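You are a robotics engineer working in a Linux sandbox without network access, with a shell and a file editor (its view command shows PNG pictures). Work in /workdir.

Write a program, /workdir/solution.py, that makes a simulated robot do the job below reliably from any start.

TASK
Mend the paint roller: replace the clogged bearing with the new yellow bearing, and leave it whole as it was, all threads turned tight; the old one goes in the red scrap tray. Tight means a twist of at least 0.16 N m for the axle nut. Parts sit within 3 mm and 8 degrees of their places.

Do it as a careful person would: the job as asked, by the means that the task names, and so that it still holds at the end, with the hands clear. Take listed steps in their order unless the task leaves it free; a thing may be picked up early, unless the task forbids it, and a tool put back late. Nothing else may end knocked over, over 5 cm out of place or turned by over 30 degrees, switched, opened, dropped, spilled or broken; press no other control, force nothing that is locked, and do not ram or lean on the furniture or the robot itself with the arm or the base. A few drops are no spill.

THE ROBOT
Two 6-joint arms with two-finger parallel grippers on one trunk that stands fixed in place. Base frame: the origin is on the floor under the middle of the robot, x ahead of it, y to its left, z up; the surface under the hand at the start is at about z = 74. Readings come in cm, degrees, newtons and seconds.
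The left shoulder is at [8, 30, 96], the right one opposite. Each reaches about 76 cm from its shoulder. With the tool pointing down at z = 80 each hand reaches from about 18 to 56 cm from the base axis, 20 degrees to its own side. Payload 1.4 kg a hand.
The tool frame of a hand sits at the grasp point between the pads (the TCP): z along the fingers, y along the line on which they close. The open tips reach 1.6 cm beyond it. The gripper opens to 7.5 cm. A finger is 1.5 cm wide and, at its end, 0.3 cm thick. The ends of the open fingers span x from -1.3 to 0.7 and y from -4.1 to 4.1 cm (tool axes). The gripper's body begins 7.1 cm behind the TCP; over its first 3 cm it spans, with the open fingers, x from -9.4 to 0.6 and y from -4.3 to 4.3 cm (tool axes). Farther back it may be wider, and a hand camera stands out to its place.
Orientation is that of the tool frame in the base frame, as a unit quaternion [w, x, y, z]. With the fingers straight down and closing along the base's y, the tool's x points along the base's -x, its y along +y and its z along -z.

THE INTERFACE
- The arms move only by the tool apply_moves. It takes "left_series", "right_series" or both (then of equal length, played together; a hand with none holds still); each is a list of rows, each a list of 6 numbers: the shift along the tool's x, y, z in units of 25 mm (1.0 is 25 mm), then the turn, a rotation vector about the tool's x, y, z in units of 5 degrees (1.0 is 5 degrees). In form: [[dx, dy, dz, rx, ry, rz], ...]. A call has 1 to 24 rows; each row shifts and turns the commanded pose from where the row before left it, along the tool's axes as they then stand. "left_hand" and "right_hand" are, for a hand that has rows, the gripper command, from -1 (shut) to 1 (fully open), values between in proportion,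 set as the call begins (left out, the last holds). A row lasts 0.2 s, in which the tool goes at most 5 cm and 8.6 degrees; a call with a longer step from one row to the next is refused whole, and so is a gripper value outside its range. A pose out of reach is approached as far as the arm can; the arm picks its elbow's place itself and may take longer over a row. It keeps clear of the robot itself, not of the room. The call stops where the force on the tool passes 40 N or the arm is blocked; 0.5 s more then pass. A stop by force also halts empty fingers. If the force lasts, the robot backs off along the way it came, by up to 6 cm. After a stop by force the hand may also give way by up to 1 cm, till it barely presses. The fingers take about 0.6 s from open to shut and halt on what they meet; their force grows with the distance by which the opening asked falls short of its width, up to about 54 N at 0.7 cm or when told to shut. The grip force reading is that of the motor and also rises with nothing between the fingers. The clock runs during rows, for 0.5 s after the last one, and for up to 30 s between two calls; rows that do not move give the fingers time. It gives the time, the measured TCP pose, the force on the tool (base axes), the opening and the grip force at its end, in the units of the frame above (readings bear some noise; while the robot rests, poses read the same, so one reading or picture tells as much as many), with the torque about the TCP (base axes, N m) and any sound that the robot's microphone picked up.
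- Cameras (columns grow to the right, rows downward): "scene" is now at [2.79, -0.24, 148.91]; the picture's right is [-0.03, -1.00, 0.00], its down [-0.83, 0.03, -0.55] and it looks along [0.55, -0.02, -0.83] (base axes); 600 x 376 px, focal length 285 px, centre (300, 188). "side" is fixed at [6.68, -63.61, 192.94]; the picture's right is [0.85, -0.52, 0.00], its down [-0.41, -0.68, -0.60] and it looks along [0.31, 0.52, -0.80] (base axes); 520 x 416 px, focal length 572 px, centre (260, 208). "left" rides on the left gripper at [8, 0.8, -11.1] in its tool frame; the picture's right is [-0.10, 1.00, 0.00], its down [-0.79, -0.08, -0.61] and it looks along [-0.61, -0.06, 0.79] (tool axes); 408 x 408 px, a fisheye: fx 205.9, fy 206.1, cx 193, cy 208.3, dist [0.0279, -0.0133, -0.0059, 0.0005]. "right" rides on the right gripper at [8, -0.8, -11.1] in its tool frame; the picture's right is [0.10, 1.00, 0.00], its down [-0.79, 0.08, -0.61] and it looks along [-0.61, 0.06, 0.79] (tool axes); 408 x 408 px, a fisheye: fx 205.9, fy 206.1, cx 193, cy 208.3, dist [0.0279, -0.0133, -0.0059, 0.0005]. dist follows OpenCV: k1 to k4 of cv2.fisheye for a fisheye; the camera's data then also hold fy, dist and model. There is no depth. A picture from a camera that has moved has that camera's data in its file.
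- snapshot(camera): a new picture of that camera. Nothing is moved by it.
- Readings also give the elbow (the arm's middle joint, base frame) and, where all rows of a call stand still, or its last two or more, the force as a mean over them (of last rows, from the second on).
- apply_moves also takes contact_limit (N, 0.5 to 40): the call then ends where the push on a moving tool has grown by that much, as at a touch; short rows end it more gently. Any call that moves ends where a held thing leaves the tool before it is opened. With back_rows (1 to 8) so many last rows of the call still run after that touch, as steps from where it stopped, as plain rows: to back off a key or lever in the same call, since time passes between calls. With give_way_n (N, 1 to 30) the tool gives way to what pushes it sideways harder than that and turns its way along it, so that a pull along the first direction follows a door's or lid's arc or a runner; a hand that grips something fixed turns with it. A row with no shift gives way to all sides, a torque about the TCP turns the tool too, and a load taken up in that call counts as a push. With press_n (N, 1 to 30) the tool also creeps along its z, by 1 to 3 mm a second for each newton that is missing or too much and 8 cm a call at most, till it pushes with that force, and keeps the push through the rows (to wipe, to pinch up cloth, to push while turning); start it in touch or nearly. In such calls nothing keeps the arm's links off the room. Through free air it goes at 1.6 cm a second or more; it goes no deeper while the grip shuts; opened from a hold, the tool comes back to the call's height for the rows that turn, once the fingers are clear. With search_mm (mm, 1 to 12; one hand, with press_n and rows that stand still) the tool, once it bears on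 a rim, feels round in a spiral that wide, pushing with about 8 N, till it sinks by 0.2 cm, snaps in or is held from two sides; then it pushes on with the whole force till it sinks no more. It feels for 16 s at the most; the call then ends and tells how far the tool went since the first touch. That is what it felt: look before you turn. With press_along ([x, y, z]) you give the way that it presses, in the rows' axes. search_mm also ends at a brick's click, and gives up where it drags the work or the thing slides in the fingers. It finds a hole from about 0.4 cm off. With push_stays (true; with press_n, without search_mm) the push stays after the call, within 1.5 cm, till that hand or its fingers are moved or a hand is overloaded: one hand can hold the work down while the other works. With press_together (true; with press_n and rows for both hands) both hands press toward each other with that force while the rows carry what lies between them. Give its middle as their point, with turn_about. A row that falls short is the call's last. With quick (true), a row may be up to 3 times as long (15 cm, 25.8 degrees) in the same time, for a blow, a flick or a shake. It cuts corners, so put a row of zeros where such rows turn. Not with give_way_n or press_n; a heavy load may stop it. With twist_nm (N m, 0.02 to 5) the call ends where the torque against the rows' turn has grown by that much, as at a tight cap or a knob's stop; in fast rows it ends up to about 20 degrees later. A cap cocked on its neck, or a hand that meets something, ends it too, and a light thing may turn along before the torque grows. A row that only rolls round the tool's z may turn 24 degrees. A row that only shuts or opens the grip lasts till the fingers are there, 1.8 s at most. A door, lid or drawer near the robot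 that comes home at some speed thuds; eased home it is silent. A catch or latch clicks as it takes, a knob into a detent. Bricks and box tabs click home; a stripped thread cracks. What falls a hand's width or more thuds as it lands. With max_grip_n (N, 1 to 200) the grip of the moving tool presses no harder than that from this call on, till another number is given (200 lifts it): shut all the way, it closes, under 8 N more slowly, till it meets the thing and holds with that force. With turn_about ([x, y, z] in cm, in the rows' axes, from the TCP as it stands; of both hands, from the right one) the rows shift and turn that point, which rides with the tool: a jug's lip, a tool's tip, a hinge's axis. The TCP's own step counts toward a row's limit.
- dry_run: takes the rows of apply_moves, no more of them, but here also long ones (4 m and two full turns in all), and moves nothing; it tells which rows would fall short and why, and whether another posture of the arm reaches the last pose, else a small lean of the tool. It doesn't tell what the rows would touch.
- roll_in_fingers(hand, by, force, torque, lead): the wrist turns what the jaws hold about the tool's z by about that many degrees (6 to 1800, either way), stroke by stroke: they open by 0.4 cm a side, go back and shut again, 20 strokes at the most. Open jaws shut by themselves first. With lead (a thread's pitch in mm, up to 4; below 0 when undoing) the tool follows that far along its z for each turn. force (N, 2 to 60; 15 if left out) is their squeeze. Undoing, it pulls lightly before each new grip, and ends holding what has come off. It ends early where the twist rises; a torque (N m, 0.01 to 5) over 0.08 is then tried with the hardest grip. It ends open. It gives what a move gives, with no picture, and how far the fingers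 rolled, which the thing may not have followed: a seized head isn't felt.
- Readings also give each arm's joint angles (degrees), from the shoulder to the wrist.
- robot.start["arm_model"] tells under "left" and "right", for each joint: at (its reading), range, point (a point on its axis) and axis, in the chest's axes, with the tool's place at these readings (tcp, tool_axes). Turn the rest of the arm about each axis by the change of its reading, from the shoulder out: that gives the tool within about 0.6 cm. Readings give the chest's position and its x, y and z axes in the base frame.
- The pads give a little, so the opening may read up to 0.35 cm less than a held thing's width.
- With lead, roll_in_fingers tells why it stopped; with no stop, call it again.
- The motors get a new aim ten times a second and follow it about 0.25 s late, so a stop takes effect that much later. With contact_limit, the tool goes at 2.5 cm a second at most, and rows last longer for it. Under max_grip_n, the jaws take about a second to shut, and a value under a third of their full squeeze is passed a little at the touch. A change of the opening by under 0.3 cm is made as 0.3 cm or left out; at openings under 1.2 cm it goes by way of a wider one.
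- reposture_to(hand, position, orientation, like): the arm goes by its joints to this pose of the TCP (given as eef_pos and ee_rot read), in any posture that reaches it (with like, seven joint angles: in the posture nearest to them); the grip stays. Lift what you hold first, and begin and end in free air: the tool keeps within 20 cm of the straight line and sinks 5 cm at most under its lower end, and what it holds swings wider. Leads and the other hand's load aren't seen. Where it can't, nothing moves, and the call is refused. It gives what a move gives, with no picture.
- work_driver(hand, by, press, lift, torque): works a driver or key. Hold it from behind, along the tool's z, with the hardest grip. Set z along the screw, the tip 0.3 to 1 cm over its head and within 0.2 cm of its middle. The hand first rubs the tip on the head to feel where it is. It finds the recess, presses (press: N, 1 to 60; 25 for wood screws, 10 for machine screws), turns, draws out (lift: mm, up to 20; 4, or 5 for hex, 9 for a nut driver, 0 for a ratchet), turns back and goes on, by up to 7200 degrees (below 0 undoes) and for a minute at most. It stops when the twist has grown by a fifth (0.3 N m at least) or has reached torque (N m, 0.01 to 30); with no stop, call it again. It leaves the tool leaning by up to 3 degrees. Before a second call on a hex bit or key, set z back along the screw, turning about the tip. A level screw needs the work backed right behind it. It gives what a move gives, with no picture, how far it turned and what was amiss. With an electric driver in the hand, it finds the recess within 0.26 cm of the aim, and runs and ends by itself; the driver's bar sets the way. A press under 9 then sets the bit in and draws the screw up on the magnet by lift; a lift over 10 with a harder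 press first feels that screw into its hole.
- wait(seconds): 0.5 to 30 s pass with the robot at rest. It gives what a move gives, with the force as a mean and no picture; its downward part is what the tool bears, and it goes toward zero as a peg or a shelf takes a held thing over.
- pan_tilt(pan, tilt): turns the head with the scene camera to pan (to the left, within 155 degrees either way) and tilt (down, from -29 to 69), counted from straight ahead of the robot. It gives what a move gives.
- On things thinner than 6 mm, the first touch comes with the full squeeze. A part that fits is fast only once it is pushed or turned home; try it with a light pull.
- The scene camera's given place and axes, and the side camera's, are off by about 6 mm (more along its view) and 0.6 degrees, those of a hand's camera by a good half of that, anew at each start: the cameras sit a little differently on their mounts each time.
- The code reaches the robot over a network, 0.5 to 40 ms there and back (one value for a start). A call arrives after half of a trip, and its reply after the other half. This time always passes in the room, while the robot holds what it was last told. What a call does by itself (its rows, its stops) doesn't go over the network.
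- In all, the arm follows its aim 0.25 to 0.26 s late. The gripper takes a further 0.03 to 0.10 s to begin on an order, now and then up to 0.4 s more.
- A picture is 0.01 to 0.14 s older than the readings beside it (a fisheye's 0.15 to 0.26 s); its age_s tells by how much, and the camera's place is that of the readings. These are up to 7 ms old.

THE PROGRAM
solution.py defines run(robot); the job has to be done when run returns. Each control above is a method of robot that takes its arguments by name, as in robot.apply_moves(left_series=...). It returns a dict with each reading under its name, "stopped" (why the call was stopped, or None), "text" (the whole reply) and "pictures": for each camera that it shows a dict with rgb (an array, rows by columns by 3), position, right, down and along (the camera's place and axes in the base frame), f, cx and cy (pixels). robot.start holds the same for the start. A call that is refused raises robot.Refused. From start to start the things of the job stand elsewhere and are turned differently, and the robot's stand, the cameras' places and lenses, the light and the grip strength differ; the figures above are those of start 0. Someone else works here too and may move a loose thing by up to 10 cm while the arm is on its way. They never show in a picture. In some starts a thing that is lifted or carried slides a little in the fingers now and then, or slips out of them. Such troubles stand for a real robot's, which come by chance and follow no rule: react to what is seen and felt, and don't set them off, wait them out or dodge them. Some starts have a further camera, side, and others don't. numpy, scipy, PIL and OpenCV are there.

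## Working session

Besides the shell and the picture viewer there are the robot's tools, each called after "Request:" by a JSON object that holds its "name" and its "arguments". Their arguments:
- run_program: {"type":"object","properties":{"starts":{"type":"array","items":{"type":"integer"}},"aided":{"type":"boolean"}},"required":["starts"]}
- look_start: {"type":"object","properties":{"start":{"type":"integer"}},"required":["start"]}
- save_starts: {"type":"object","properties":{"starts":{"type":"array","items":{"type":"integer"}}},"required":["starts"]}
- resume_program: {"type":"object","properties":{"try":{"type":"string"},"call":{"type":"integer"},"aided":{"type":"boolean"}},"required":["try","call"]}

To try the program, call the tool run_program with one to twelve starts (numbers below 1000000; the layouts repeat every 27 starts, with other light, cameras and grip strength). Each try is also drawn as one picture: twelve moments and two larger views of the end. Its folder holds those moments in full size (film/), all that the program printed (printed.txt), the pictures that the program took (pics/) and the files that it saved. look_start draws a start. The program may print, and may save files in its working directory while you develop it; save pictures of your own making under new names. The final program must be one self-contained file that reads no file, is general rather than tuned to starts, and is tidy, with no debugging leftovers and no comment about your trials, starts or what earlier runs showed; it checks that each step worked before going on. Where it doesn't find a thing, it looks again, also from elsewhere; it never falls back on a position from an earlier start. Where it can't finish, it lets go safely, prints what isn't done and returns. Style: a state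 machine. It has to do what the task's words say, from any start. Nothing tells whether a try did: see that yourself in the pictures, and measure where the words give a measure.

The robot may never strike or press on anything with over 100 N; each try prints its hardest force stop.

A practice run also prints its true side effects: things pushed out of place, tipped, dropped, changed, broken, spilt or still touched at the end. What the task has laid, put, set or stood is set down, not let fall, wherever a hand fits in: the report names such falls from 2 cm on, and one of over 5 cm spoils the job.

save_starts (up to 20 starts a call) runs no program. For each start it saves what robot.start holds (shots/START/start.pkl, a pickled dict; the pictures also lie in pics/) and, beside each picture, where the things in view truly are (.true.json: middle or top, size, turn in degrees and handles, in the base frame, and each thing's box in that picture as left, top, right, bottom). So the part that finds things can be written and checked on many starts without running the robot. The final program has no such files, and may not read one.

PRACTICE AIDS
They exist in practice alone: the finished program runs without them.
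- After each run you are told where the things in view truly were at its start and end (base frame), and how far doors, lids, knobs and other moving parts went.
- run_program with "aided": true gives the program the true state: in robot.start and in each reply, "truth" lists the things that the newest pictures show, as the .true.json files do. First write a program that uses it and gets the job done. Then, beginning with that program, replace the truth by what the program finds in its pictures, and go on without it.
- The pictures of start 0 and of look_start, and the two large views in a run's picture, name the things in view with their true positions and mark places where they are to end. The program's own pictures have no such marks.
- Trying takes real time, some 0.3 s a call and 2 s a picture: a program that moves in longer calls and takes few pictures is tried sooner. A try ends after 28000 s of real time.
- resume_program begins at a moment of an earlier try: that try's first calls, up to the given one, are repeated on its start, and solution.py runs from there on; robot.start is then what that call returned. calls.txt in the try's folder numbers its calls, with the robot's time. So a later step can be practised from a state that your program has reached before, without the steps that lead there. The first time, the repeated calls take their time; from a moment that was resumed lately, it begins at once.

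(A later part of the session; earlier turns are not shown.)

```bash
cd /workdir && cat src/a_geom.py src/b_board.py
```

```text
"""Mends the paint roller: swaps its clogged bearing for the new one, and lays the old one in the scrap tray.

The roller stands on its axle: bearing, sleeve with core, end bearing, nut. The state machine, Job, goes through

    survey, search, reserve                  find the board and the new bearing, share out the free room
    unscrew, take_off, set_aside             take the parts off, from the top down
    put_on, seat                             thread them on again, the new bearing first
    screw_on, tighten, centre_sleeve         turn the nut down and tight
    scrap, finish                            lay the clogged bearing in the tray, park the hands

Each step is checked by sight or by feel. One that fails leads to recover and inspect, which find out anew where
everything is, or at last to give_up. Lengths are in cm, angles in degrees.
"""
from contextlib import suppress

import cv2
import numpy as np
from scipy.ndimage import map_coordinates
from scipy.spatial.transform import Rotation

UP = np.array([0.0, 0.0, 1.0])
FINGERS_DOWN = np.diag([-1.0, 1.0, -1.0])
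REAL_JOINTS = [0, 1, 3, 4, 5, 6]


# ---------------------------------------------------------------- geometry

def unit(v):
    v = np.asarray(v, float)
    return v / np.maximum(np.linalg.norm(v, axis=-1, keepdims=True), 1e-12)


def turn(vector):
    """The matrix of a rotation vector in degrees."""
    return cv2.Rodrigues(np.radians(np.asarray(vector, float)))[0]


def turn_of(matrix):
    """The rotation vector, in degrees, of a matrix."""
    return np.degrees(Rotation.from_matrix(matrix).as_rotvec())


def angle_between(a, b):
    return float(np.degrees(np.arccos(np.clip(unit(a) @ unit(b), -1, 1))))


class Pose:
    """A place p and axes R; `a @ b` chains two poses, `a(points)` maps points."""

    def __init__(self, p=(0, 0, 0), R=np.eye(3)):
        self.p, self.R = np.array(p, float), np.array(R, float)

    def __matmul__(self, other):
        return Pose(self(other.p), self.R @ other.R)

    def __call__(self, points):
        return np.asarray(points, float) @ self.R.T + self.p

    @property
    def inv(self):
        return Pose(-self.R.T @ self.p, self.R.T)

    def shifted(self, by):
        return Pose(self.p + by, self.R)

    def nudged(self, step):
        """Shifted by step[:3] and turned about its own place by step[3:], in the outer axes."""
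        return Pose(self.p + step[:3], turn(step[3:]) @ self.R)

    def step_to(self, other):
        return np.r_[other.p - self.p, turn_of(other.R @ self.R.T)]


def upright(x, y, z, heading=0.0):
    return Pose((x, y, z), turn([0, 0, heading]))


def tool_axes(heading, lean=0.0):
    """Fingers down, the camera behind them as seen along `heading`; `lean` points them ahead."""
    return turn([0, 0, heading]) @ turn([0, -lean, 0]) @ FINGERS_DOWN


def wrapped(angle):
    return (angle + 180) % 360 - 180


def heading_of(tool):
    return np.degrees(np.arctan2(-tool.R[0, 1], tool.R[1, 1]))


def derivative(function, size, step=1e-2):
    """The Jacobian at zero of a function of `size` numbers, along a new last axis."""
    base = function(np.zeros(size))
    return np.stack([(function(e * step) - base) / step for e in np.eye(size)], -1)


class Cylinder:
    """A solid about the z axis of a pose."""

    def __init__(self, pose, radius, low, high):
        self.pose, self.radius, self.low, self.high = pose, radius, low, high

    def distance(self, points):
        x, y, z = self.pose.inv(points).T
        return np.maximum(np.hypot(x, y) - self.radius, np.maximum(self.low - z, z - self.high))

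    def hides(self, points, eye, depth=1.0):
        """Which lines of sight meet it, up to `depth` times the way to their points."""
        eye = self.pose.inv(eye)
        way = self.pose.inv(points) - eye
        ends = np.sort((np.array([self.low + 0.01, self.high - 0.01]) - eye[2]) / (way[:, 2:] + 1e-9), axis=1)
        first, last = np.maximum(ends[:, 0], 0), np.minimum(ends[:, 1], depth)
        nearest = np.clip(-(way[:, :2] @ eye[:2]) / ((way[:, :2] ** 2).sum(1) + 1e-9), first, last)
        return (first < last) & (np.linalg.norm(eye[:2] + way[:, :2] * nearest[:, None], axis=1) < self.radius - 0.01)


class Box:
    """A solid between two corners, along the axes of a pose."""

    def __init__(self, pose, low, high):
        self.pose, self.corners = pose, np.array([low, high], float)

    def distance(self, points):
        points = self.pose.inv(points)
        return np.maximum(self.corners[0] - points, points - self.corners[1]).max(1)

    def hides(self, points, eye, depth=1.0):
        eye = self.pose.inv(eye)
        ends = np.sort((self.corners - eye)[:, None] / (self.pose.inv(points) - eye + 1e-9), axis=0)
        return np.maximum(ends[0].max(1), 0) < np.minimum(ends[1].min(1), depth)


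class Kinematics:
    def __init__(self, start, side):
        model = start["arm_model"][side]
        chest = Pose(start["chest position"], np.array(start["chest axes"]).T)
        self.home = np.array(model["at"])[REAL_JOINTS]
        self.limits = np.array(model["range"])[REAL_JOINTS]
        self.points = chest(np.array(model["point"])[REAL_JOINTS])
        self.axes = unit(np.array(model["axis"])[REAL_JOINTS] @ chest.R.T)
        self.tool = chest @ Pose(model["tcp"], Rotation.from_matrix(np.array(model["tool_axes"]).T).as_matrix())

    def chain(self, q):
        """The tool's pose, and each joint's place and axis."""
        link, points, axes = Pose(), [], []
        for point, axis, angle in zip(self.points, self.axes, q - self.home):
            points.append(link(point))
            axes.append(link.R @ axis)
            R = turn(axis * angle)
            link = link @ Pose(point - R @ point, R)
        return link @ self.tool, np.array(points), np.array(axes)

    def pose(self, q):
        return self.chain(q)[0]

    def solve(self, goal, seed):
        """The joint angles nearest to `seed` for a pose, and whether they get there."""
        q = np.array(seed, float)
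        for _ in range(40):
            pose, points, axes = self.chain(q)
            error = pose.step_to(goal)
            if np.abs(error).max() < 2e-3:
                return q, True
            J = np.vstack([np.radians(np.cross(axes, pose.p - points)).T, axes.T])
            step = np.linalg.solve(J.T @ J + 1e-4 * np.eye(6), J.T @ error)
            q += step * min(1.0, 20 / np.abs(step).max())
            q[2] = max(q[2], 5.0)
        return q, False

    def margin(self, q):
        """Degrees left to the nearest joint limit or to a stretched elbow."""
        return min((q - self.limits[:, 0]).min(), (self.limits[:, 1] - q).min(), (q[2] - 20) / 2)


# ---------------------------------------------------------------- pictures

class View:
    """A picture with its lens and its camera's pose."""

    def __init__(self, picture):
        level = np.percentile(np.mean(picture["rgb"], 2), 80) + 1          # cameras differ widely in their exposure
        self.rgb = np.float32(picture["rgb"] * (np.clip(level, 140, 185) / level))
        axes = np.array([picture["right"], picture["down"], picture["along"]]).T
        self.pose = Pose(picture["position"], Rotation.from_matrix(axes).as_matrix())
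        self.focal = np.array([picture["f"], picture.get("fy", picture["f"])])
        self.centre = np.array([picture["cx"], picture["cy"]]) - 0.5
        self.fisheye = picture["dist"] if picture.get("model") == "fisheye" else None
        self.free = np.ones(self.rgb.shape[:2], bool)
        self.tints, self.screens = None, []        # screens: solids that hide things in this picture alone

    def bend(self, angle):
        k, a = self.fisheye, angle * angle
        return 1 + a * (k[0] + a * (k[1] + a * (k[2] + a * k[3])))

    def project(self, points, pose=None):
        pose = pose or self.pose
        X = (np.asarray(points, float) - pose.p) @ pose.R
        if self.fisheye is None:
            return X[..., :2] / np.maximum(X[..., 2:], 1e-3) * self.focal + self.centre
        r = np.hypot(X[..., 0], X[..., 1]) + 1e-12
        angle = np.minimum(np.arctan2(r, X[..., 2]), 1.5)
        return X[..., :2] * (angle * self.bend(angle) / r)[..., None] * self.focal + self.centre

    def rays(self, pixels):
        m = (np.asarray(pixels, float) - self.centre) / self.focal
        if self.fisheye is None:
            return unit(np.concatenate([m, np.ones_like(m[..., :1])], -1)) @ self.pose.R.T
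        bent = np.linalg.norm(m, axis=-1, keepdims=True) + 1e-12
        angle = bent
        for _ in range(6):
            angle = bent / self.bend(angle)
        return np.concatenate([m * np.sin(angle) / bent, np.cos(angle)], -1) @ self.pose.R.T

    def on_level(self, pixels, z):
        rays = self.rays(pixels)
        return self.pose.p + rays * (z - self.pose.p[2]) / np.minimum(rays[..., 2:], -1e-3)

    def look_up(self, image, pixels, outside=0):
        i = np.round(pixels).astype(int)
        h, w = image.shape[:2]
        inside = (i[..., 0] >= 0) & (i[..., 0] < w) & (i[..., 1] >= 0) & (i[..., 1] < h)
        values = image[np.clip(i[..., 1], 0, h - 1), np.clip(i[..., 0], 0, w - 1)]
        values[~inside] = outside
        return values

    def sees(self, points, solids, pose=None):
        pose = pose or self.pose
        seen = self.look_up(self.free, self.project(points, pose), False)
        for solid in solids + self.screens:
            seen &= ~solid.hides(points, pose.p, 0.965)
        return seen

    def normals(self, points, tangents, outward, pose=None):
        """The unit directions in the picture that cross edges outward."""
        pixels = self.project(points, pose)
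        along = self.project(points + 0.01 * tangents, pose) - pixels
        normals = unit(np.c_[along[:, 1], -along[:, 0]])
        side = ((self.project(points + 0.01 * outward, pose) - pixels) * normals).sum(1)
        return normals * np.where(side < 0, -1, 1)[:, None]


def blur(image, sigma):
    return cv2.GaussianBlur(np.asarray(image, np.float32), (0, 0), sigma)


def sample(image, pixels):
    return map_coordinates(image, [pixels[..., 1], pixels[..., 0]], order=1, mode="nearest")


def line_points(a, b, count):
    a, b = np.array(a, float), np.array(b, float)
    return a + (b - a) * ((np.arange(count) + 0.5) / count)[:, None]


def steepest_drop(image, pixels, normals, reach, least):
    """How far along each normal the image falls most steeply, and where there is such an edge.

    In an image with several channels, the fall is from the colour inside to the colour outside.
    """
    t = np.arange(-reach - 1, reach + 1.01, 0.25)
    line = pixels[:, None] + normals[:, None] * t[None, :, None]
    beside = np.c_[-normals[:, 1], normals[:, 0]][:, None]
    profile = np.stack([sum(sample(channel, line + beside * k) for k in (-1, 0, 1)) / 3
                        for channel in np.moveaxis(np.atleast_3d(image), 2, 0)], -1)
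    way = unit(profile[:, 0] - profile[:, -1]) if image.ndim == 3 else np.ones((len(pixels), 1))
    drop = np.einsum("ptc,pc->pt", profile[:, :-6] - profile[:, 6:], way)
    k = np.clip(drop.argmax(1), 1, drop.shape[1] - 2)
    a, b, c = (drop[np.arange(len(k)), k + d] for d in (-1, 0, 1))
    peak = np.clip(0.5 * (a - c) / np.minimum(a - 2 * b + c, -1e-6), -1, 1)
    return t[3:-3][k] + 0.25 * peak, (b >= a) & (b >= c) & (b > least)


def fit_outline(view, outline, spread, inside, edges, least, weight, stages=((4, 1.5), (3, 0.8), (2, 0.4), (2, 0.3))):
    """Fits a model's outline to a picture, from a guess with the covariance `spread`.

    outline(step) gives what is in sight after a step from the guess: a function from steps to its pixels, and the
    normals. A random search on the image `inside`, high within the outline, comes first; then the `edges` refine it.
    Returns the step, the information on it, and the share of the outline that lies on an edge.
    """
    size = len(spread)
    prior, step = np.linalg.inv(spread), np.zeros(size)
    pixels_at, normals = outline(step)
    if len(normals) < 20:
        return step, np.zeros((size, size)), 0.0
    if inside is not None:
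        pixels, J, random = pixels_at(step)[::2], derivative(pixels_at, size)[::2], np.random.default_rng(0)
        for width, margin in ((1.3, 3), (0.4, 2), (0.15, 1.5)):
            trials = step + random.multivariate_normal(np.zeros(size), spread * width ** 2, 2000)
            moved, across = pixels + np.einsum("pij,tj->tpi", J, trials), margin * normals[::2]
            contrast = (view.look_up(inside, moved - across) - view.look_up(inside, moved + across)).mean(1)
            step = trials[(contrast - 0.004 * np.einsum("ti,ij,tj->t", trials, prior, trials)).argmax()]
    for reach, scale in stages:
        pixels_at, normals = outline(step)
        if len(normals) < 20:
            return step, np.zeros((size, size)), 0.0
        offsets, found = steepest_drop(edges, pixels_at(step), normals, reach, least)
        A = np.einsum("pi,pij->pj", normals, derivative(lambda d: pixels_at(step + d), size))[found]
        more, b = np.zeros(size), offsets[found]
        for _ in range(8):
            w = weight / (1 + ((b - A @ more) / scale) ** 2)
            information = A.T @ (A * w[:, None])
            more = np.linalg.solve(information + prior, A.T @ (w * b) - prior @ step)
        step = step + more
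    return step, information, (np.abs(b - A @ more) < 0.75).sum() / max(len(normals), 30)


# ---------------------------------------------------------------- the board and the fingers in a picture
# Work frame: the origin is on the board's top under the axle, x points along the handle, z up.

BOARD_HEIGHT = 74.9                # about, in the base frame
BOARD = (-8.0, 26.0, -57.0, 5.0)
PLATE = (-3.48, 19.05, -3.98, 3.98)
TABLE_TOP, PLATE_TOP = -0.9, 0.8
HANDLE, HANDLE_HEIGHT = (7.0, 19.0, -1.2, 1.2), 9.3
BOARD_EDGE_Z = (-0.37, 0.0)        # the height of the outline where a side faces the camera, and where not
PLATE_EDGE_Z = (0.54, PLATE_TOP)

# A finger's outline in the tool frame, y counted outward from its pad.
FINGER_BACK = np.array([[-0.77, 0, 0.95], [-1.67, 0, -0.1], [-2.32, 0, -1.15], [-3.07, 0, -2.35]])
FINGER_FRONT = np.array([[0.86, 0.165, 0.75], [0.86, 0.45, -1.05], [0.86, 0.786, -2.15],
                         [0.86, 1.476, -3.75], [0.86, 2.016, -5.05]])


def slab_edges(bounds, heights, spacing, eye):
    """Points on the outline of a flat box, and their outward normals."""
    x0, x1, y0, y1 = bounds
    corners = np.array([(x0, y0), (x1, y0), (x1, y1), (x0, y1), (x0, y0)])
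    points, normals = [], []
    for a, b in zip(corners[:-1], corners[1:]):
        outward = unit([b[1] - a[1], a[0] - b[0], 0])
        z = heights[0] if (eye[:2] - a) @ outward[:2] > 0 else heights[1]
        points.append(line_points((*a, z), (*b, z), int(np.linalg.norm(b - a) / spacing))[1:-1])
        normals.append(np.tile(outward, (len(points[-1]), 1)))
    return np.vstack(points), np.vstack(normals)


def woodiness(view):
    warmth = (view.rgb[..., 0] - view.rgb[..., 2]) / (view.rgb.sum(2) + 30)
    return blur(np.clip((warmth - 0.03) / 0.12, 0, 1), 1.2)


def inset(bounds, points):
    """How far points lie inside a rectangle."""
    x0, x1, y0, y1 = bounds
    x, y = points[..., 0], points[..., 1]
    return np.minimum(np.minimum(x - x0, x1 - x), np.minimum(y - y0, y1 - y))


def level_grid(bounds, spacing, z=0.0):
    x0, x1, y0, y1 = bounds
    x, y = np.meshgrid(np.arange(x0, x1 + 1e-6, spacing), np.arange(y0, y1 + 1e-6, spacing), indexing="ij")
    return np.stack([x, y, np.full(x.shape, float(z))], -1)


def mean_over(image, region):
    """At each pixel, the image's mean over a region about it."""
    return cv2.filter2D(np.asarray(image, np.float32), -1, region / region.sum())


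def find_board(view, robot_solids):
    """The work frame in the base frame, from a picture of the head's camera, or None."""
    grid = level_grid((-40, 130, -110, 110), 1.0, BOARD_HEIGHT)
    seen = view.sees(grid.reshape(-1, 3), robot_solids(Pose())).reshape(grid.shape[:2])
    wood = np.where(seen, view.look_up(woodiness(view), view.project(grid)), 0.5)
    bluish = blur(np.clip(5 * (view.rgb[..., 2] - view.rgb[..., 0]) / (view.rgb.sum(2) + 30) - 0.5, 0, 1), 1.0)
    blue = view.look_up(bluish, view.project(grid + HANDLE_HEIGHT * UP))
    best, board = -1.0, None
    for heading in range(0, 360, 3):
        near = upright(0, 0, 0, heading).inv(level_grid((-66, 66, -66, 66), 1.0))
        edge, plate = inset(BOARD, near), inset(PLATE, near)
        score = (mean_over(wood, abs(edge - 2) < 2) - mean_over(wood, abs(edge + 2) < 2)
                 + 0.4 * (mean_over(wood, edge > 0) - mean_over(wood, plate > 0)) + mean_over(blue, inset(HANDLE, near) > 0))
        if score.max() > best:
            best, board = score.max(), upright(*grid.reshape(-1, 3)[score.argmax()], heading)

    camera = board.inv @ view.pose
    H = derivative(lambda d: camera.step_to(Pose().nudged(d).inv @ camera), 6)
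    spread = np.eye(9) * 1e-4
    spread[:6, :6] = H @ np.diag(np.array([1.2, 1.2, 0.7, 0.5, 0.5, 2.0]) ** 2) @ H.T
    solids = frame_solids(Pose()) + [Cylinder(Pose(), 2.8, 3, 15)] + robot_solids(board)
    step, _, agreement = fit_camera(view, camera, np.zeros(3), spread, solids)
    fitted = view.pose @ camera.nudged(step[:6]).inv
    if agreement > 0.55:
        return upright(*fitted.p[:2], (fitted.p[2] + 2 * BOARD_HEIGHT) / 3, turn_of(fitted.R)[2])


def fit_camera(view, camera, plate, spread, solids):
    """Fits a camera's pose and the base plate's place (x, y, heading) to the edges of the board and the plate."""
    board_points, board_normals = slab_edges(BOARD, BOARD_EDGE_Z, 0.7, camera.p)
    plate_points, plate_normals = slab_edges(PLATE, PLATE_EDGE_Z, 0.4, camera.p)
    outward = np.vstack([board_normals, -plate_normals])

    def points_at(step):
        x, y, heading = plate + step[6:]
        return np.vstack([board_points, upright(x, y, 0, heading)(plate_points)])

    def outline(step):
        points, pose = points_at(step), camera.nudged(step[:6])
        seen = view.sees(points, solids, pose)
        normals = view.normals(points, np.cross(outward, UP), outward, pose)[seen]
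        return lambda s: view.project(points_at(s)[seen], camera.nudged(s[:6])), normals

    rough = (np.diag(spread).reshape(3, 3).sum(1) > (0.2, 0.8, 1.0)).any()
    warmth = blur(view.rgb[..., 0] - view.rgb[..., 2], 0.7)
    return fit_outline(view, outline, spread, woodiness(view) if rough else None, warmth, 12, 3.0,
                       ((6, 2.5), (4, 1.5), (3, 0.8), (2, 0.4), (2, 0.3)))


def fit_mount(view, given, width):
    """The camera's true pose in the tool frame, from the outline of the open fingers, and the share that agrees."""
    points, tangents, outward = [], [], []
    for side in (-1, 1):
        for edge, out in ((FINGER_BACK, -side), (FINGER_FRONT, side)):
            corners = (edge + [0, width / 2, 0]) * [1, side, 1]
            for a, b in zip(corners[:-1], corners[1:]):
                points.append(line_points(a, b, 6))
                tangents.append(np.tile(unit(b - a), (6, 1)))
                outward.append(np.tile([0.0, out, 0.0], (6, 1)))
    points, tangents, outward = np.vstack(points), np.vstack(tangents), np.vstack(outward)

    def outline(step):
        return lambda s: view.project(points, given.nudged(s)), view.normals(points, tangents, outward, given.nudged(step))

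    darkness = -blur(np.minimum(view.rgb.mean(2), 110), 0.7)
    step, _, agreement = fit_outline(view, outline, np.eye(6), None, darkness, 12, 1 / 6,
                                     ((14, 4), (8, 2), (4, 1), (3, 0.5), (3, 0.5)))
    return given.nudged(step), agreement


def hand_mask(view, mount, width):
    """The pixels of a hand camera that lie in the lens's circle and are not covered by the gripper."""
    h, w = view.rgb.shape[:2]
    covered = np.zeros((h, w), np.uint8)
    for side in (-1, 1):
        finger = np.vstack([[[0.2, 0, 1.6], [0.8, 0.2, 1.6]], FINGER_FRONT, [[0.86, 2.5, -7.0], [0.86, 0, -7.0], [-6, 0, -6.0]],
                            FINGER_BACK[::-1]])
        outline = view.project((finger + [0, width / 2, 0]) * [1, side, 1], mount)
        cv2.fillConvexPoly(covered, cv2.convexHull(np.round(outline).astype(np.int32)), 1)
    rail = view.project(line_points((0.8, -7, -6.6), (0.8, 7, -6.6), 15), mount)
    body = np.vstack([rail, [[rail[-1, 0] - 40, h], [rail[0, 0] + 40, h]]])
    cv2.fillPoly(covered, [np.round(body).astype(np.int32)], 1)
    rows, columns = np.mgrid[:h, :w]
    in_circle = np.hypot(columns - view.centre[0], rows - view.centre[1]) < 1.04 * view.focal[0]
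    in_circle &= (np.minimum(rows, h - 1 - rows) > 3) & (np.minimum(columns, w - 1 - columns) > 3)
    return in_circle & (cv2.dilate(covered, np.ones((5, 5), np.uint8)) == 0)
```

```bash
cd /workdir && cat src/c_parts.py src/d_arm.py
```

```text
# ---------------------------------------------------------------- the roller's parts

AXLE_TOP, HUB_TOP = 15.25, 4.7
ABOVE_AXLE = AXLE_TOP + 1.5
TRAY, TRAY_HEIGHT, TRAY_FLOOR = (-5.0, 5.0, -5.0, 5.0), 2.2, 0.4
SEARCHED = (-20.0, 26.0, -69.0, 29.0)      # the board and the table round it
BARE_TABLE = (-5.0, 6.0, 11.0, 18.0)       # beside the board's near end
PAD = np.array([0.05, 0.0, 1.15])      # where the pads pinch a part, in the tool frame
WOOD = np.array([-0.18, -0.44, 4.85])      # about the board's tints
CORE = np.array([0.0, 0.17, 0.0])      # where the core lies in the sleeve while their walls are pinched together


def soft(x):
    return np.clip(0.5 + x, 0, 1)


def add_tints(view, solids, woods):
    """Gives a picture its pixels' greenness, blueness and brightness.

    They are logarithms, counted from those of the board's wood, which the list `woods` gathers for this camera.
    """
    r, g, b = np.moveaxis(np.log(blur(view.rgb, 0.7) + 10), 2, 0)
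    tints = np.stack([g - r, b - (r + g) / 2, (r + g + b) / 3], -1)
    spots = level_grid((-7, 24, -44, -6), 1.0).reshape(-1, 3)
    spots = spots[view.sees(spots, solids)]
    if len(spots) > 20:
        woods.append(np.median(view.look_up(tints, view.project(spots)), axis=0))
    view.tints = np.moveaxis(tints - np.median(woods or [WOOD], axis=0), 2, 0)


def golden(green, blue, light):
    yellow = soft((0.6 * np.minimum(light, 0) - 0.22 - blue) / 0.25)
    glint = soft((light - 0.35) / 0.2) * soft((0.15 - blue) / 0.1)
    return np.maximum(yellow, glint) * soft((green + 0.25) / 0.15)


def red(green, blue, light):
    return soft((-0.4 - green) / 0.2)


def black(green, blue, light):
    return soft((blue - 0.2) / 0.2) * soft((-0.3 - light) / 0.5)


def cream(green, blue, light):
    return soft((blue - 0.13) / 0.12) * soft((light + 0.35) / 0.4) * soft((0.46 - blue) / 0.14)


def grey(green, blue, light):
    return soft((blue - 0.13) / 0.12) * soft((light + 0.55) / 0.4)


class Part:
    """A stack of cylinders (radius, from, to) about a bore; its pose is that of the middle of its underside.

    seat: its height on the axle; pinch: the pads' height on it; width: the opening that is read on it;
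    lean: the hand's lean there; wall: for a tube that is pinched by its wall, how far that is from its middle.
    """

    def __init__(self, name, pieces, bore, colour, seat, pinch, width, lean, wall=0.0):
        self.name, self.pieces, self.bore, self.colour = name, pieces, bore, colour
        self.seat, self.pinch, self.width, self.lean, self.wall = seat, pinch, width, lean, wall
        self.radius, self.height = max(p[0] for p in pieces), max(p[2] for p in pieces)
        self.opening = width + (1.0 if wall else 2.1)
        self.slack = 0.12 if wall else 0.06            # how closely it has to be aimed
        self.pose = None
        self.flats = None              # where it has eight flats: a heading at which the fingers meet two of them
        self.retakes = 3               # how often it is yet to be taken anew after sliding in the fingers
        self.tried = []                # the headings at which the fingers have gone for it since they last held it

    def solids(self, pose=None):
        return [Cylinder(pose or self.pose, *piece) for piece in self.pieces]

    def grip(self, lean=None):
        """Its pose in the tool frame when it is taken as planned."""
        lean = self.lean if lean is None else lean
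        ahead = 0.012 * (lean - self.lean) if self.wall else 0.0       # keeps a slanting finger's middle in the bore
        return Pose((ahead, self.wall, self.pinch) - tool_axes(0, lean) @ PAD, tool_axes(0, lean)).inv

    def edges(self, eye):
        """Its silhouette and the rim of its bore in its own frame: points, tangents and outward directions."""
        edges = []
        for radius, low, high in self.pieces:
            ring = circle(int(20 + 14 * radius))
            for z, up in ((low, -UP), (high, UP)):
                edges.append(np.hstack([radius * ring + z * UP, np.cross(UP, ring), ring + up]))
            if np.hypot(*eye[:2]) > radius:
                for side in (-1, 1):
                    angle = np.arctan2(eye[1], eye[0]) + side * np.arccos(radius / np.hypot(*eye[:2]))
                    out = np.array([np.cos(angle), np.sin(angle), 0])
                    line = line_points(radius * out + low * UP, radius * out + high * UP, int((high - low) / 0.3) + 1)
                    edges.append(np.hstack([line, np.tile(np.r_[UP, out], (len(line), 1))]))
        edges = np.vstack(edges)
        for solid in self.solids(Pose()):
            edges = edges[~solid.hides(edges[:, :3], eye, 9.0)]
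        if not -0.5 < eye[2] < self.height + 0.5:
            ring = circle(int(10 + 14 * self.bore))
            rim = self.bore * ring + (self.height if eye[2] > 0 else 0) * UP
            edges = np.vstack([edges, np.hstack([rim, np.cross(UP, ring), -ring])])
        return edges[:, :3], edges[:, 3:6], edges[:, 6:]

    def fit(self, view, guess, spread, solids, pivot=0.0):
        """Its pose in a picture, the share of its outline that agrees, and how well its colour does.

        The guess has that spread along its own axes, and about its x and y at the height `pivot`.
        """
        def pose_at(step):
            return guess @ Pose(step[:3] + pivot * UP, turn([step[3], step[4], 0])) @ Pose(-pivot * UP)

        def outline(step):
            pose = pose_at(step)
            points, tangents, outward = self.edges(pose.inv(view.pose.p))
            seen = view.sees(pose(points), solids)
            normals = view.normals(points, tangents, outward, pose.inv @ view.pose)[seen]
            return lambda s: view.project(pose_at(s)(points[seen])) + s[5] * normals, normals

        def fitted(inside):
            return fit_outline(view, outline, np.diag(np.r_[spread, 0.25] ** 2), inside, colours, 7, 3.0,
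                               ((3, 1.2), (2, 0.6), (2, 0.4), (2, 0.4)))[::2]

        likeness, colours = self.colour(*view.tints), blur(view.rgb, 0.6)
        step, agreement = fitted(likeness)
        if agreement < 0.7:
            step, agreement = max((step, agreement), fitted(None), key=lambda fit: fit[1])
        pixels_at, normals = outline(step)
        colour = view.look_up(likeness, pixels_at(step) - 2.5 * normals).mean() if len(normals) else 0.0
        return pose_at(step), agreement, colour

    def likely_places(self, view, solids):
        """Where a picture shows the part's colour in a patch of its size."""
        likeness, grid = self.colour(*view.tints), level_grid(SEARCHED, 0.5)
        grid[inset(BOARD, grid) < 0, 2] = TABLE_TOP
        maps = [level_map(view, likeness, grid + z * UP, solids) for z in np.linspace(0.5, self.height - 1, 4)]
        around = disc(self.radius + 2.5, 0.5) & ~disc(self.radius + 1.0, 0.5)
        level = np.mean(maps, axis=0)
        return peaks(mean_over(level, disc(self.radius, 0.5)) - mean_over(level, around), grid, 4, 0.25)


def convincing(agreement, colour):
    """Whether a fit has found its part; a glint may take most of the colour from one with a clear outline."""
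    return agreement > 0.45 and colour > (0.15 if agreement > 0.7 else 0.35)


def disc(radius, spacing):
    return np.linalg.norm(level_grid((-7, 7, -7, 7), spacing), axis=-1) <= radius


def peaks(score, grid, count, least):
    """The places of a map's highest peaks."""
    top = (score >= cv2.dilate(score, np.ones((9, 9), np.uint8))) & (score > least)
    return grid[top][np.argsort(-score[top])[:count]]


def level_map(view, image, grid, solids):
    """An image's values at the points of a grid; zero where they are hidden."""
    seen = view.sees(grid.reshape(-1, 3), solids).reshape(grid.shape[:2])
    return view.look_up(image, view.project(grid)) * seen


def find_tray(view, solids):
    """The scrap tray's pose in a picture, or None."""
    redness, grid = red(*view.tints), level_grid(SEARCHED, 0.5, TRAY_HEIGHT / 2)
    score = mean_over(level_map(view, redness, grid, solids), disc(TRAY[1], 0.5))
    for place in peaks(score, grid, 2, 0.5):
        def pose_at(step):
            return upright(*place[:2] + step[:2], 0, step[2])

        def outline(step):
            pose = pose_at(step)
            points, outward = slab_edges(TRAY, (0, TRAY_HEIGHT), 0.5, pose.inv(view.pose.p))
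            seen = view.sees(pose(points), solids)
            normals = view.normals(points, np.cross(outward, UP), outward, pose.inv @ view.pose)[seen]
            return lambda s: view.project(pose_at(s)(points[seen])) + (s[3] - 0.7) * normals, normals

        step, _, agreement = fit_outline(view, outline, np.diag([1.0, 1.0, 400.0, 0.25]), redness, blur(view.rgb, 0.6), 7, 3.0)
        if agreement > 0.45:
            return pose_at(step)


def circle(count):
    angles = np.arange(count) * 2 * np.pi / count
    return np.c_[np.cos(angles), np.sin(angles), np.zeros(count)]


def roller_parts():
    """The sleeve counts as one part with the core inside it: the fingers pinch both their walls."""
    bearing = ((2.3, 0, 0.5), (1.25, 0.5, 1.7))
    return (Part("clogged bearing", bearing, 0.45, grey, 3.0, 1.2, 2.4, -12),
            Part("new bearing", bearing, 0.45, golden, 3.0, 1.2, 2.4, -12),
            Part("sleeve", ((2.8, 0.3, 9.6), (2.5, 0, 9.9)), 1.92, cream, 3.5, 9.55, 1.3, 20, wall=2.1),
            Part("end bearing", ((1.25, 0, 0.6), (2.31, 0.6, 1.1)), 0.44, black, 12.9, 1.07, 4.42, 10),
            Part("nut", ((0.75, 0, 0.5), (1.31, 0.5, 1.5)), 0.4, golden, 14.0, 0.92, 2.55, 10))


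def frame_solids(plate):
    """The roller's frame: axle, wire, handle and base plate."""
    along = plate @ Pose(HANDLE_HEIGHT * UP, turn([0, 90, 0]))
    return [Cylinder(plate, 0.38, 0, AXLE_TOP), Cylinder(plate @ Pose((5.5, 0, 0)), 0.6, 0, 9.8), Cylinder(along, 1.8, 7, 20)]


def tray_walls(tray):
    return [Box(tray @ upright(0, 0, 0, heading), (TRAY[1] - 0.3, TRAY[2], 0), (TRAY[1], TRAY[3], TRAY_HEIGHT))
            for heading in (0, 90, 180, 270)]


# ---------------------------------------------------------------- an arm

SHELF = (-7.2, -42.5, 85.0), (16.2, 42.5, 89.5)        # what the arms stand on, in the base frame


class Trouble(Exception):
    """A step did not work; the state machine decides how to go on."""
    weight = 1


class Stopped(Trouble):
    """The robot ended a move early."""


class Lost(Trouble):
    """A part has been looked for from everywhere, or reached for in every way."""
    weight = 4


def fewest_steps(J, error, scatter=0.1):
    """The joint steps that best undo an error, given that each joint that moves adds its scatter."""
    best, least = np.zeros(6), np.inf
    for choice in range(1, 64):
        used = (choice >> np.arange(6)) & 1
        A = J * used
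        step = np.linalg.solve(A.T @ A + np.eye(6), A.T @ error)
        cost = ((error - A @ step) ** 2).sum() + (A ** 2).sum(0) @ (scatter + 0.2 * abs(step)) ** 2
        if cost < least:
            best, least = step, cost
    return best


class Link:
    """The robot, with its newest readings."""

    def __init__(self, robot):
        self.robot, self.reply = robot, robot.start

    def call(self, name, **arguments):
        try:
            reply = getattr(self.robot, name)(**arguments)
        except self.robot.Refused as refusal:
            raise Trouble(f"{name} was refused: {refusal}")
        if "left_eef_pos" in reply:
            self.reply = reply
        return reply

    def view(self, camera):
        return View(self.call("snapshot", camera=camera)["pictures"][camera])


class Arm:
    """Moves a hand to true poses in the work frame.

    A Kalman filter, fed by the hand camera's views of the board, learns how the readings differ from the truth.
    Its state: joint offsets, the joints' momentary play, the board's pose, the camera's mount, a momentary shift,
    and the place of the roller's base plate, which can creep on the board.
    """
    OFFSETS, PLAY, BOARD, MOUNT, SHIFT, PLATE = (slice(*s) for s in ((0, 6), (6, 12), (12, 18), (18, 24), (24, 27), (27, 30)))
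    SPREAD = np.array([1.0, 1.2, 1.5, 2.5, 3.0, 2.0] + [0.2, 0.12, 0.15, 0.25, 0.25, 0.3]
                      + [0.9, 0.9, 0.5, 0.2, 0.2, 0.7] + [0.04] * 3 + [0.25] * 3 + [0.05] * 3 + [0.03, 0.03, 0.1])
    PASSING = np.r_[6:12, 24:27]
    FRICTION = np.array([0.25, 0.85, 0.7, 0.6, 0.5, 0.5])      # about the degrees by which a joint trails its command
    STIFFNESS = np.array([1.4, 1.4, 1.4, 0.17, 0.17, 0.17])    # about the N m that it exerts for each degree more

    def __init__(self, link, side):
        self.link, self.side = link, side
        self.kinematics = Kinematics(link.robot.start, side)
        self.home = self.command = self.aim = self.read_joints()
        self.sent = self.kinematics.pose(self.command)
        self.trail = np.array([-self.FRICTION, self.FRICTION])
        self.given_mounts = [self.read_pose().inv @ View(link.robot.start["pictures"][side]).pose]
        self.mount = self.given_mounts[0]
        self.board, self.opening, self.state, self.woods = Pose(), 7.5, np.zeros(30), []
        self.forget()

    # -- readings

    def reading(self, name):
        return self.link.reply[f"{self.side}_{name}"]

    def read_pose(self):
        w, x, y, z = self.reading("ee_rot")
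        return Pose(self.reading("eef_pos"), Rotation.from_quat([x, y, z, w]).as_matrix())

    def read_joints(self):
        """The joint angles, sharpened by the tool's place, which is read more finely."""
        q = np.array(self.reading("joint angles"))[REAL_JOINTS]
        pose, points, axes = self.kinematics.chain(q)
        J = np.vstack([np.radians(np.cross(axes, pose.p - points)).T * 8, axes.T])
        error = pose.step_to(self.read_pose()) * [8, 8, 8, 1, 1, 1]
        return q + np.linalg.solve(J.T @ J + np.eye(6), J.T @ error)

    @property
    def width(self):
        return self.reading("width")

    @property
    def shoulder(self):
        return self.board.inv(self.kinematics.points[0])

    def body(self, board):
        """Solids, in the axes of `board`, round this arm's links and round the shelf that it stands on."""
        tool, joints, _ = self.kinematics.chain(self.read_joints())
        ends = board.inv(np.vstack([joints[0] - 3 * UP, joints[1:4], tool((-3, 0, -12)), tool((-1, 0, 1.6))]))
        solids = [Box(board.inv, *SHELF)]
        for a, b, radius in zip(ends, ends[1:], (5, 4, 4, 5, 7)):
            axes = turn(unit(np.cross(UP, b - a)) * angle_between(UP, b - a))
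            solids.append(Cylinder(Pose(a, axes), radius, -2, np.linalg.norm(b - a) + 2))
        return solids

    # -- from readings to the truth and back

    def camera_at(self, q, state):
        flange = self.kinematics.pose(q + state[self.OFFSETS] + state[self.PLAY])
        tool = (self.board.nudged(state[self.BOARD]).inv @ flange).shifted(state[self.SHIFT])
        return tool @ self.mount.nudged(state[self.MOUNT])

    def tool_at(self, q):
        return self.camera_at(q, self.state) @ self.true_mount.inv

    @property
    def true_mount(self):
        return self.mount.nudged(self.state[self.MOUNT])

    @property
    def pose(self):
        return self.tool_at(self.read_joints())

    @property
    def plate(self):
        x, y, heading = self.state[self.PLATE]
        return upright(x, y, 0, heading)

    def joints_for(self, pose, seed=None):
        """The joint readings at which the tool truly has that pose, and the margin there (negative: out of reach).

        A wrist that would have to bend down a little too far lets the tool lean outward instead.
        """
        error = self.state[self.OFFSETS] + self.state[self.PLAY]
        goal = self.board.nudged(self.state[self.BOARD]) @ pose.shifted(-self.state[self.SHIFT])
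        q, reached = self.kinematics.solve(goal, (self.aim if seed is None else seed) + error)
        for _ in range(3):
            excess = q[3] - error[3] + 2.6 - self.kinematics.limits[3, 1]
            if not reached or not 0.1 < excess < 9:
                break
            goal = goal.nudged(np.r_[0, 0, 0, -0.37 * excess * self.kinematics.chain(q)[2][3]])
            q, reached = self.kinematics.solve(goal, q)
        return q - error, self.kinematics.margin(q - error) if reached else -90.0

    # -- looking

    def forget(self):
        self.state[:self.PLATE.start] = 0
        self.covariance, self.seen_from = np.diag(self.SPREAD ** 2), self.command

    def doubt_plate(self):
        """Lets the next pictures find the base plate anew."""
        self.covariance[self.PLATE, self.PLATE] += np.diag([1.5, 1.5, 5.0]) ** 2

    def calibrate_mount(self):
        mount, share = fit_mount(self.link.view(self.side), self.given_mounts[0], self.width)
        if share > 0.6:
            self.mount = mount
        return share > 0.6

    def take_view(self, solids):
        """Takes a picture, corrects the filter by it, and returns it with the camera's pose in the work frame."""
        self.link.call("wait", seconds=0.5)
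        view = self.link.view(self.side)
        self.given_mounts.append(self.read_pose().inv @ view.pose)
        first = self.given_mounts[0]
        given = first.nudged(np.median([first.step_to(m) for m in self.given_mounts[:25]], axis=0))
        q = self.kinematics.solve(view.pose @ given.inv, self.read_joints())[0]
        self.age(q)
        guess, plate = self.camera_at(q, self.state), self.state[self.PLATE]

        def seen(state):
            return np.r_[guess.step_to(self.camera_at(q, state)), state[self.PLATE] - plate]

        H = derivative(lambda d: seen(self.state + d), 30)
        spread = H @ self.covariance @ H.T
        view.free, view.screens = hand_mask(view, self.true_mount, self.width), self.body(self.board)[2:4]
        step, information, view.agreement = fit_camera(view, guess, plate, spread, solids)
        if view.agreement > 0.5:
            gain = self.covariance @ H.T @ np.linalg.inv(spread)
            after = np.linalg.inv(np.linalg.inv(spread) + information)
            self.covariance = self.covariance - gain @ (spread - after) @ gain.T
            for _ in range(2):
                self.state = self.state + gain @ (step - seen(self.state))
        view.pose = self.camera_at(q, self.state)
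        view.tool = view.pose @ self.true_mount.inv
        add_tints(view, solids, self.woods)
        return view

    def age(self, q):
        """Forgets the play the more, the farther the arm has gone since the last picture."""
        keep, noise = np.ones(30), np.zeros(30)
        keep[self.PASSING] = 0.9 * np.exp(-np.abs(q - self.seen_from).max() / 20)
        noise[self.PLATE] = 1.0
        self.seen_from = q
        self.state = self.state * keep
        self.covariance = self.covariance * np.outer(keep, keep) + np.diag((1 - keep ** 2 + noise ** 2) * self.SPREAD ** 2)

    # -- moving

    def play(self, commands, rest=0, **options):
        """Sends joint-space commands as rows, then `rest` rows that stand still.

        The robot takes rows to 0.1 mm and 0.01 degrees, so they are rounded here, where the rounding can be made up for.
        """
        commands = list(commands)
        commands += [commands[-1] if commands else self.command] * rest
        while commands:
            commands = self.in_rows(commands)
            batch, commands, rows, sent = commands[:24], commands[24:], [], self.sent
            for q in batch:
                step = sent.inv @ self.kinematics.pose(q)
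                shift, rotation = step.p.round(2), turn_of(step.R).round(2)
                rows.append([*(shift / 2.5).tolist(), *(rotation / 5).tolist()])
                sent = sent @ Pose(shift, turn(rotation))
            reply = self.link.call("apply_moves", **{f"{self.side}_series": rows}, **options)
            self.command, self.sent = q, sent
            if reply["stopped"] or "out of reach" in reply["text"]:
                self.rebase()
            if reply["stopped"]:
                raise Stopped(f"the {self.side} arm was stopped: {reply['stopped']}")

    def rebase(self):
        """After a row has fallen short, the robot's command is not known exactly: makes it the pose that is read."""
        self.command = self.aim = self.read_joints()
        self.sent = self.kinematics.pose(self.command)
        with suppress(Trouble):
            self.link.call("reposture_to", hand=self.side, position=list(self.reading("eef_pos")),
                           orientation=list(self.reading("ee_rot")), like=list(self.reading("joint angles")))

    def in_rows(self, commands):
        """The commands, with those split that ask more than a row can do."""
        rows, last = [], self.command
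        for q in commands:
            step = self.kinematics.pose(last).step_to(self.kinematics.pose(q))
            count = int(max(np.linalg.norm(step[:3]) / 4.8, np.linalg.norm(step[3:]) / 8.45)) + 1
            rows += list(np.linspace(last, q, count + 1)[1:])
            last = q
        return rows

    def trail_range(self, share):
        """That share of the range within which the joints trail their commands."""
        middle, half = self.trail.mean(0), (self.trail[1] - self.trail[0]) / 2
        return middle - share * half, middle + share * half

    def learn_trail(self, last_way):
        """Notes how far the joints that have just gone some way through free air trail their commands.

        More than friction explains means that the robot's command is not the one that is reckoned here.
        """
        aim = self.aim
        if abs(aim - self.read_joints()).max() > 1.8:
            self.rebase()
            return self.follow([aim])
        moved = np.array([last_way < -1.0, last_way > 1.0])
        self.trail += 0.25 * moved * (self.command - self.read_joints() - self.trail)
        self.trail[1] = np.maximum(self.trail[1], self.trail[0] + 0.5 * self.FRICTION)

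    def follow(self, path, rest=1, **options):
        """Goes through joint readings, one a row, leading each joint by most of its friction."""
        lead, commands = self.command - self.aim, []
        for q in path:
            lead = np.clip(lead + 3 * (q - self.aim), *self.trail_range(0.85))
            commands.append(q + lead)
            self.aim = q
        self.play(commands, rest, **options)

    def move(self, *poses, speed=2.0, rest=1, **options):
        """Goes through true poses along straight lines, by `speed` cm a row at the most."""
        here, path = self.tool_at(self.aim), [self.aim]
        for pose in poses:
            way = here.step_to(pose)
            count = int(max(np.linalg.norm(way[:3]) / speed, np.linalg.norm(way[3:]) / min(8.0, 3 * speed))) + 1
            for k in range(1, count + 1):
                q, margin = self.joints_for(here.nudged(way * k / count), path[-1])
                if margin < 0:
                    raise Trouble(f"a pose is out of the {self.side} arm's reach")
                path.append(q)
            here = pose
        self.follow(path[1:], rest, **options)

    def settle(self, pose, within=0.05, height=0.1, tip=Pose(), tries=12):
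        """Brings the tool, or a `tip` that rides on it, to a pose by the readings; returns the error that is left.

        The joints stick and slip, so they are nudged by short pulses from the middle of their friction's range.
        """
        scale = 1 / np.array([within, within, height] + [0.7 + 4 * within] * 3)
        middle, half = self.trail.mean(0), (self.trail[1] - self.trail[0]) / 2
        pose, boost = self.tool_at(self.joints_for(pose @ tip.inv)[0]) @ tip, np.ones(6)
        for _ in range(tries):
            q = self.read_joints()
            here = self.tool_at(q) @ tip
            error = here.step_to(pose) * scale
            if max(np.hypot(*error[:2]), abs(error[2]), np.linalg.norm(error[3:])) < 1:
                break
            step = fewest_steps(derivative(lambda d: here.step_to(self.tool_at(q + d) @ tip) * scale, 6), error)
            far = abs(step) > 0.5
            pulse = np.sign(step) * half * boost + np.where(far, 1.0, 2.3) * step
            rows = [far * pulse] * (2 * far.any()) + [pulse, far * step]
            self.play([q + middle + row for row in rows])
            stuck = (self.read_joints() - q) * np.sign(step) < 0.3 * abs(step)
            boost = np.where(stuck, np.minimum(boost + 0.25, 2.0), 1.0)
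        self.aim = self.read_joints()
        return (self.pose @ tip).step_to(pose)

    def set_opening(self, width, **options):
        self.opening = width
        self.play([], 3, **{f"{self.side}_hand": float(np.clip(width / 3.75 - 1, -1, 1))}, **options)

    def release(self, width):
        """Takes the push off the joints, so that they stay where they are, and opens the fingers."""
        self.aim = self.read_joints()
        self.play([self.aim + self.trail.mean(0)], 1)
        self.set_opening(width)
```

```bash
cd /workdir && cat src/*.py > solution.py && python3 -m py_compile solution.py && (python3 -m pyflakes solution.py 2>&1 | head); awk 'length>130' solution.py | head; mkdir -p old/src_066 && cp src/*.py old/src_066/; df -h /workdir | tail -1
```

```text
python3.13: No module named pyflakes
        undone += ["the nut is not tightened"] * (not self.tight) + ["the clogged bearing is not in the tray"] * (not bench.in_tray)
/dev/vda        252G   17G   66G  20% /
```

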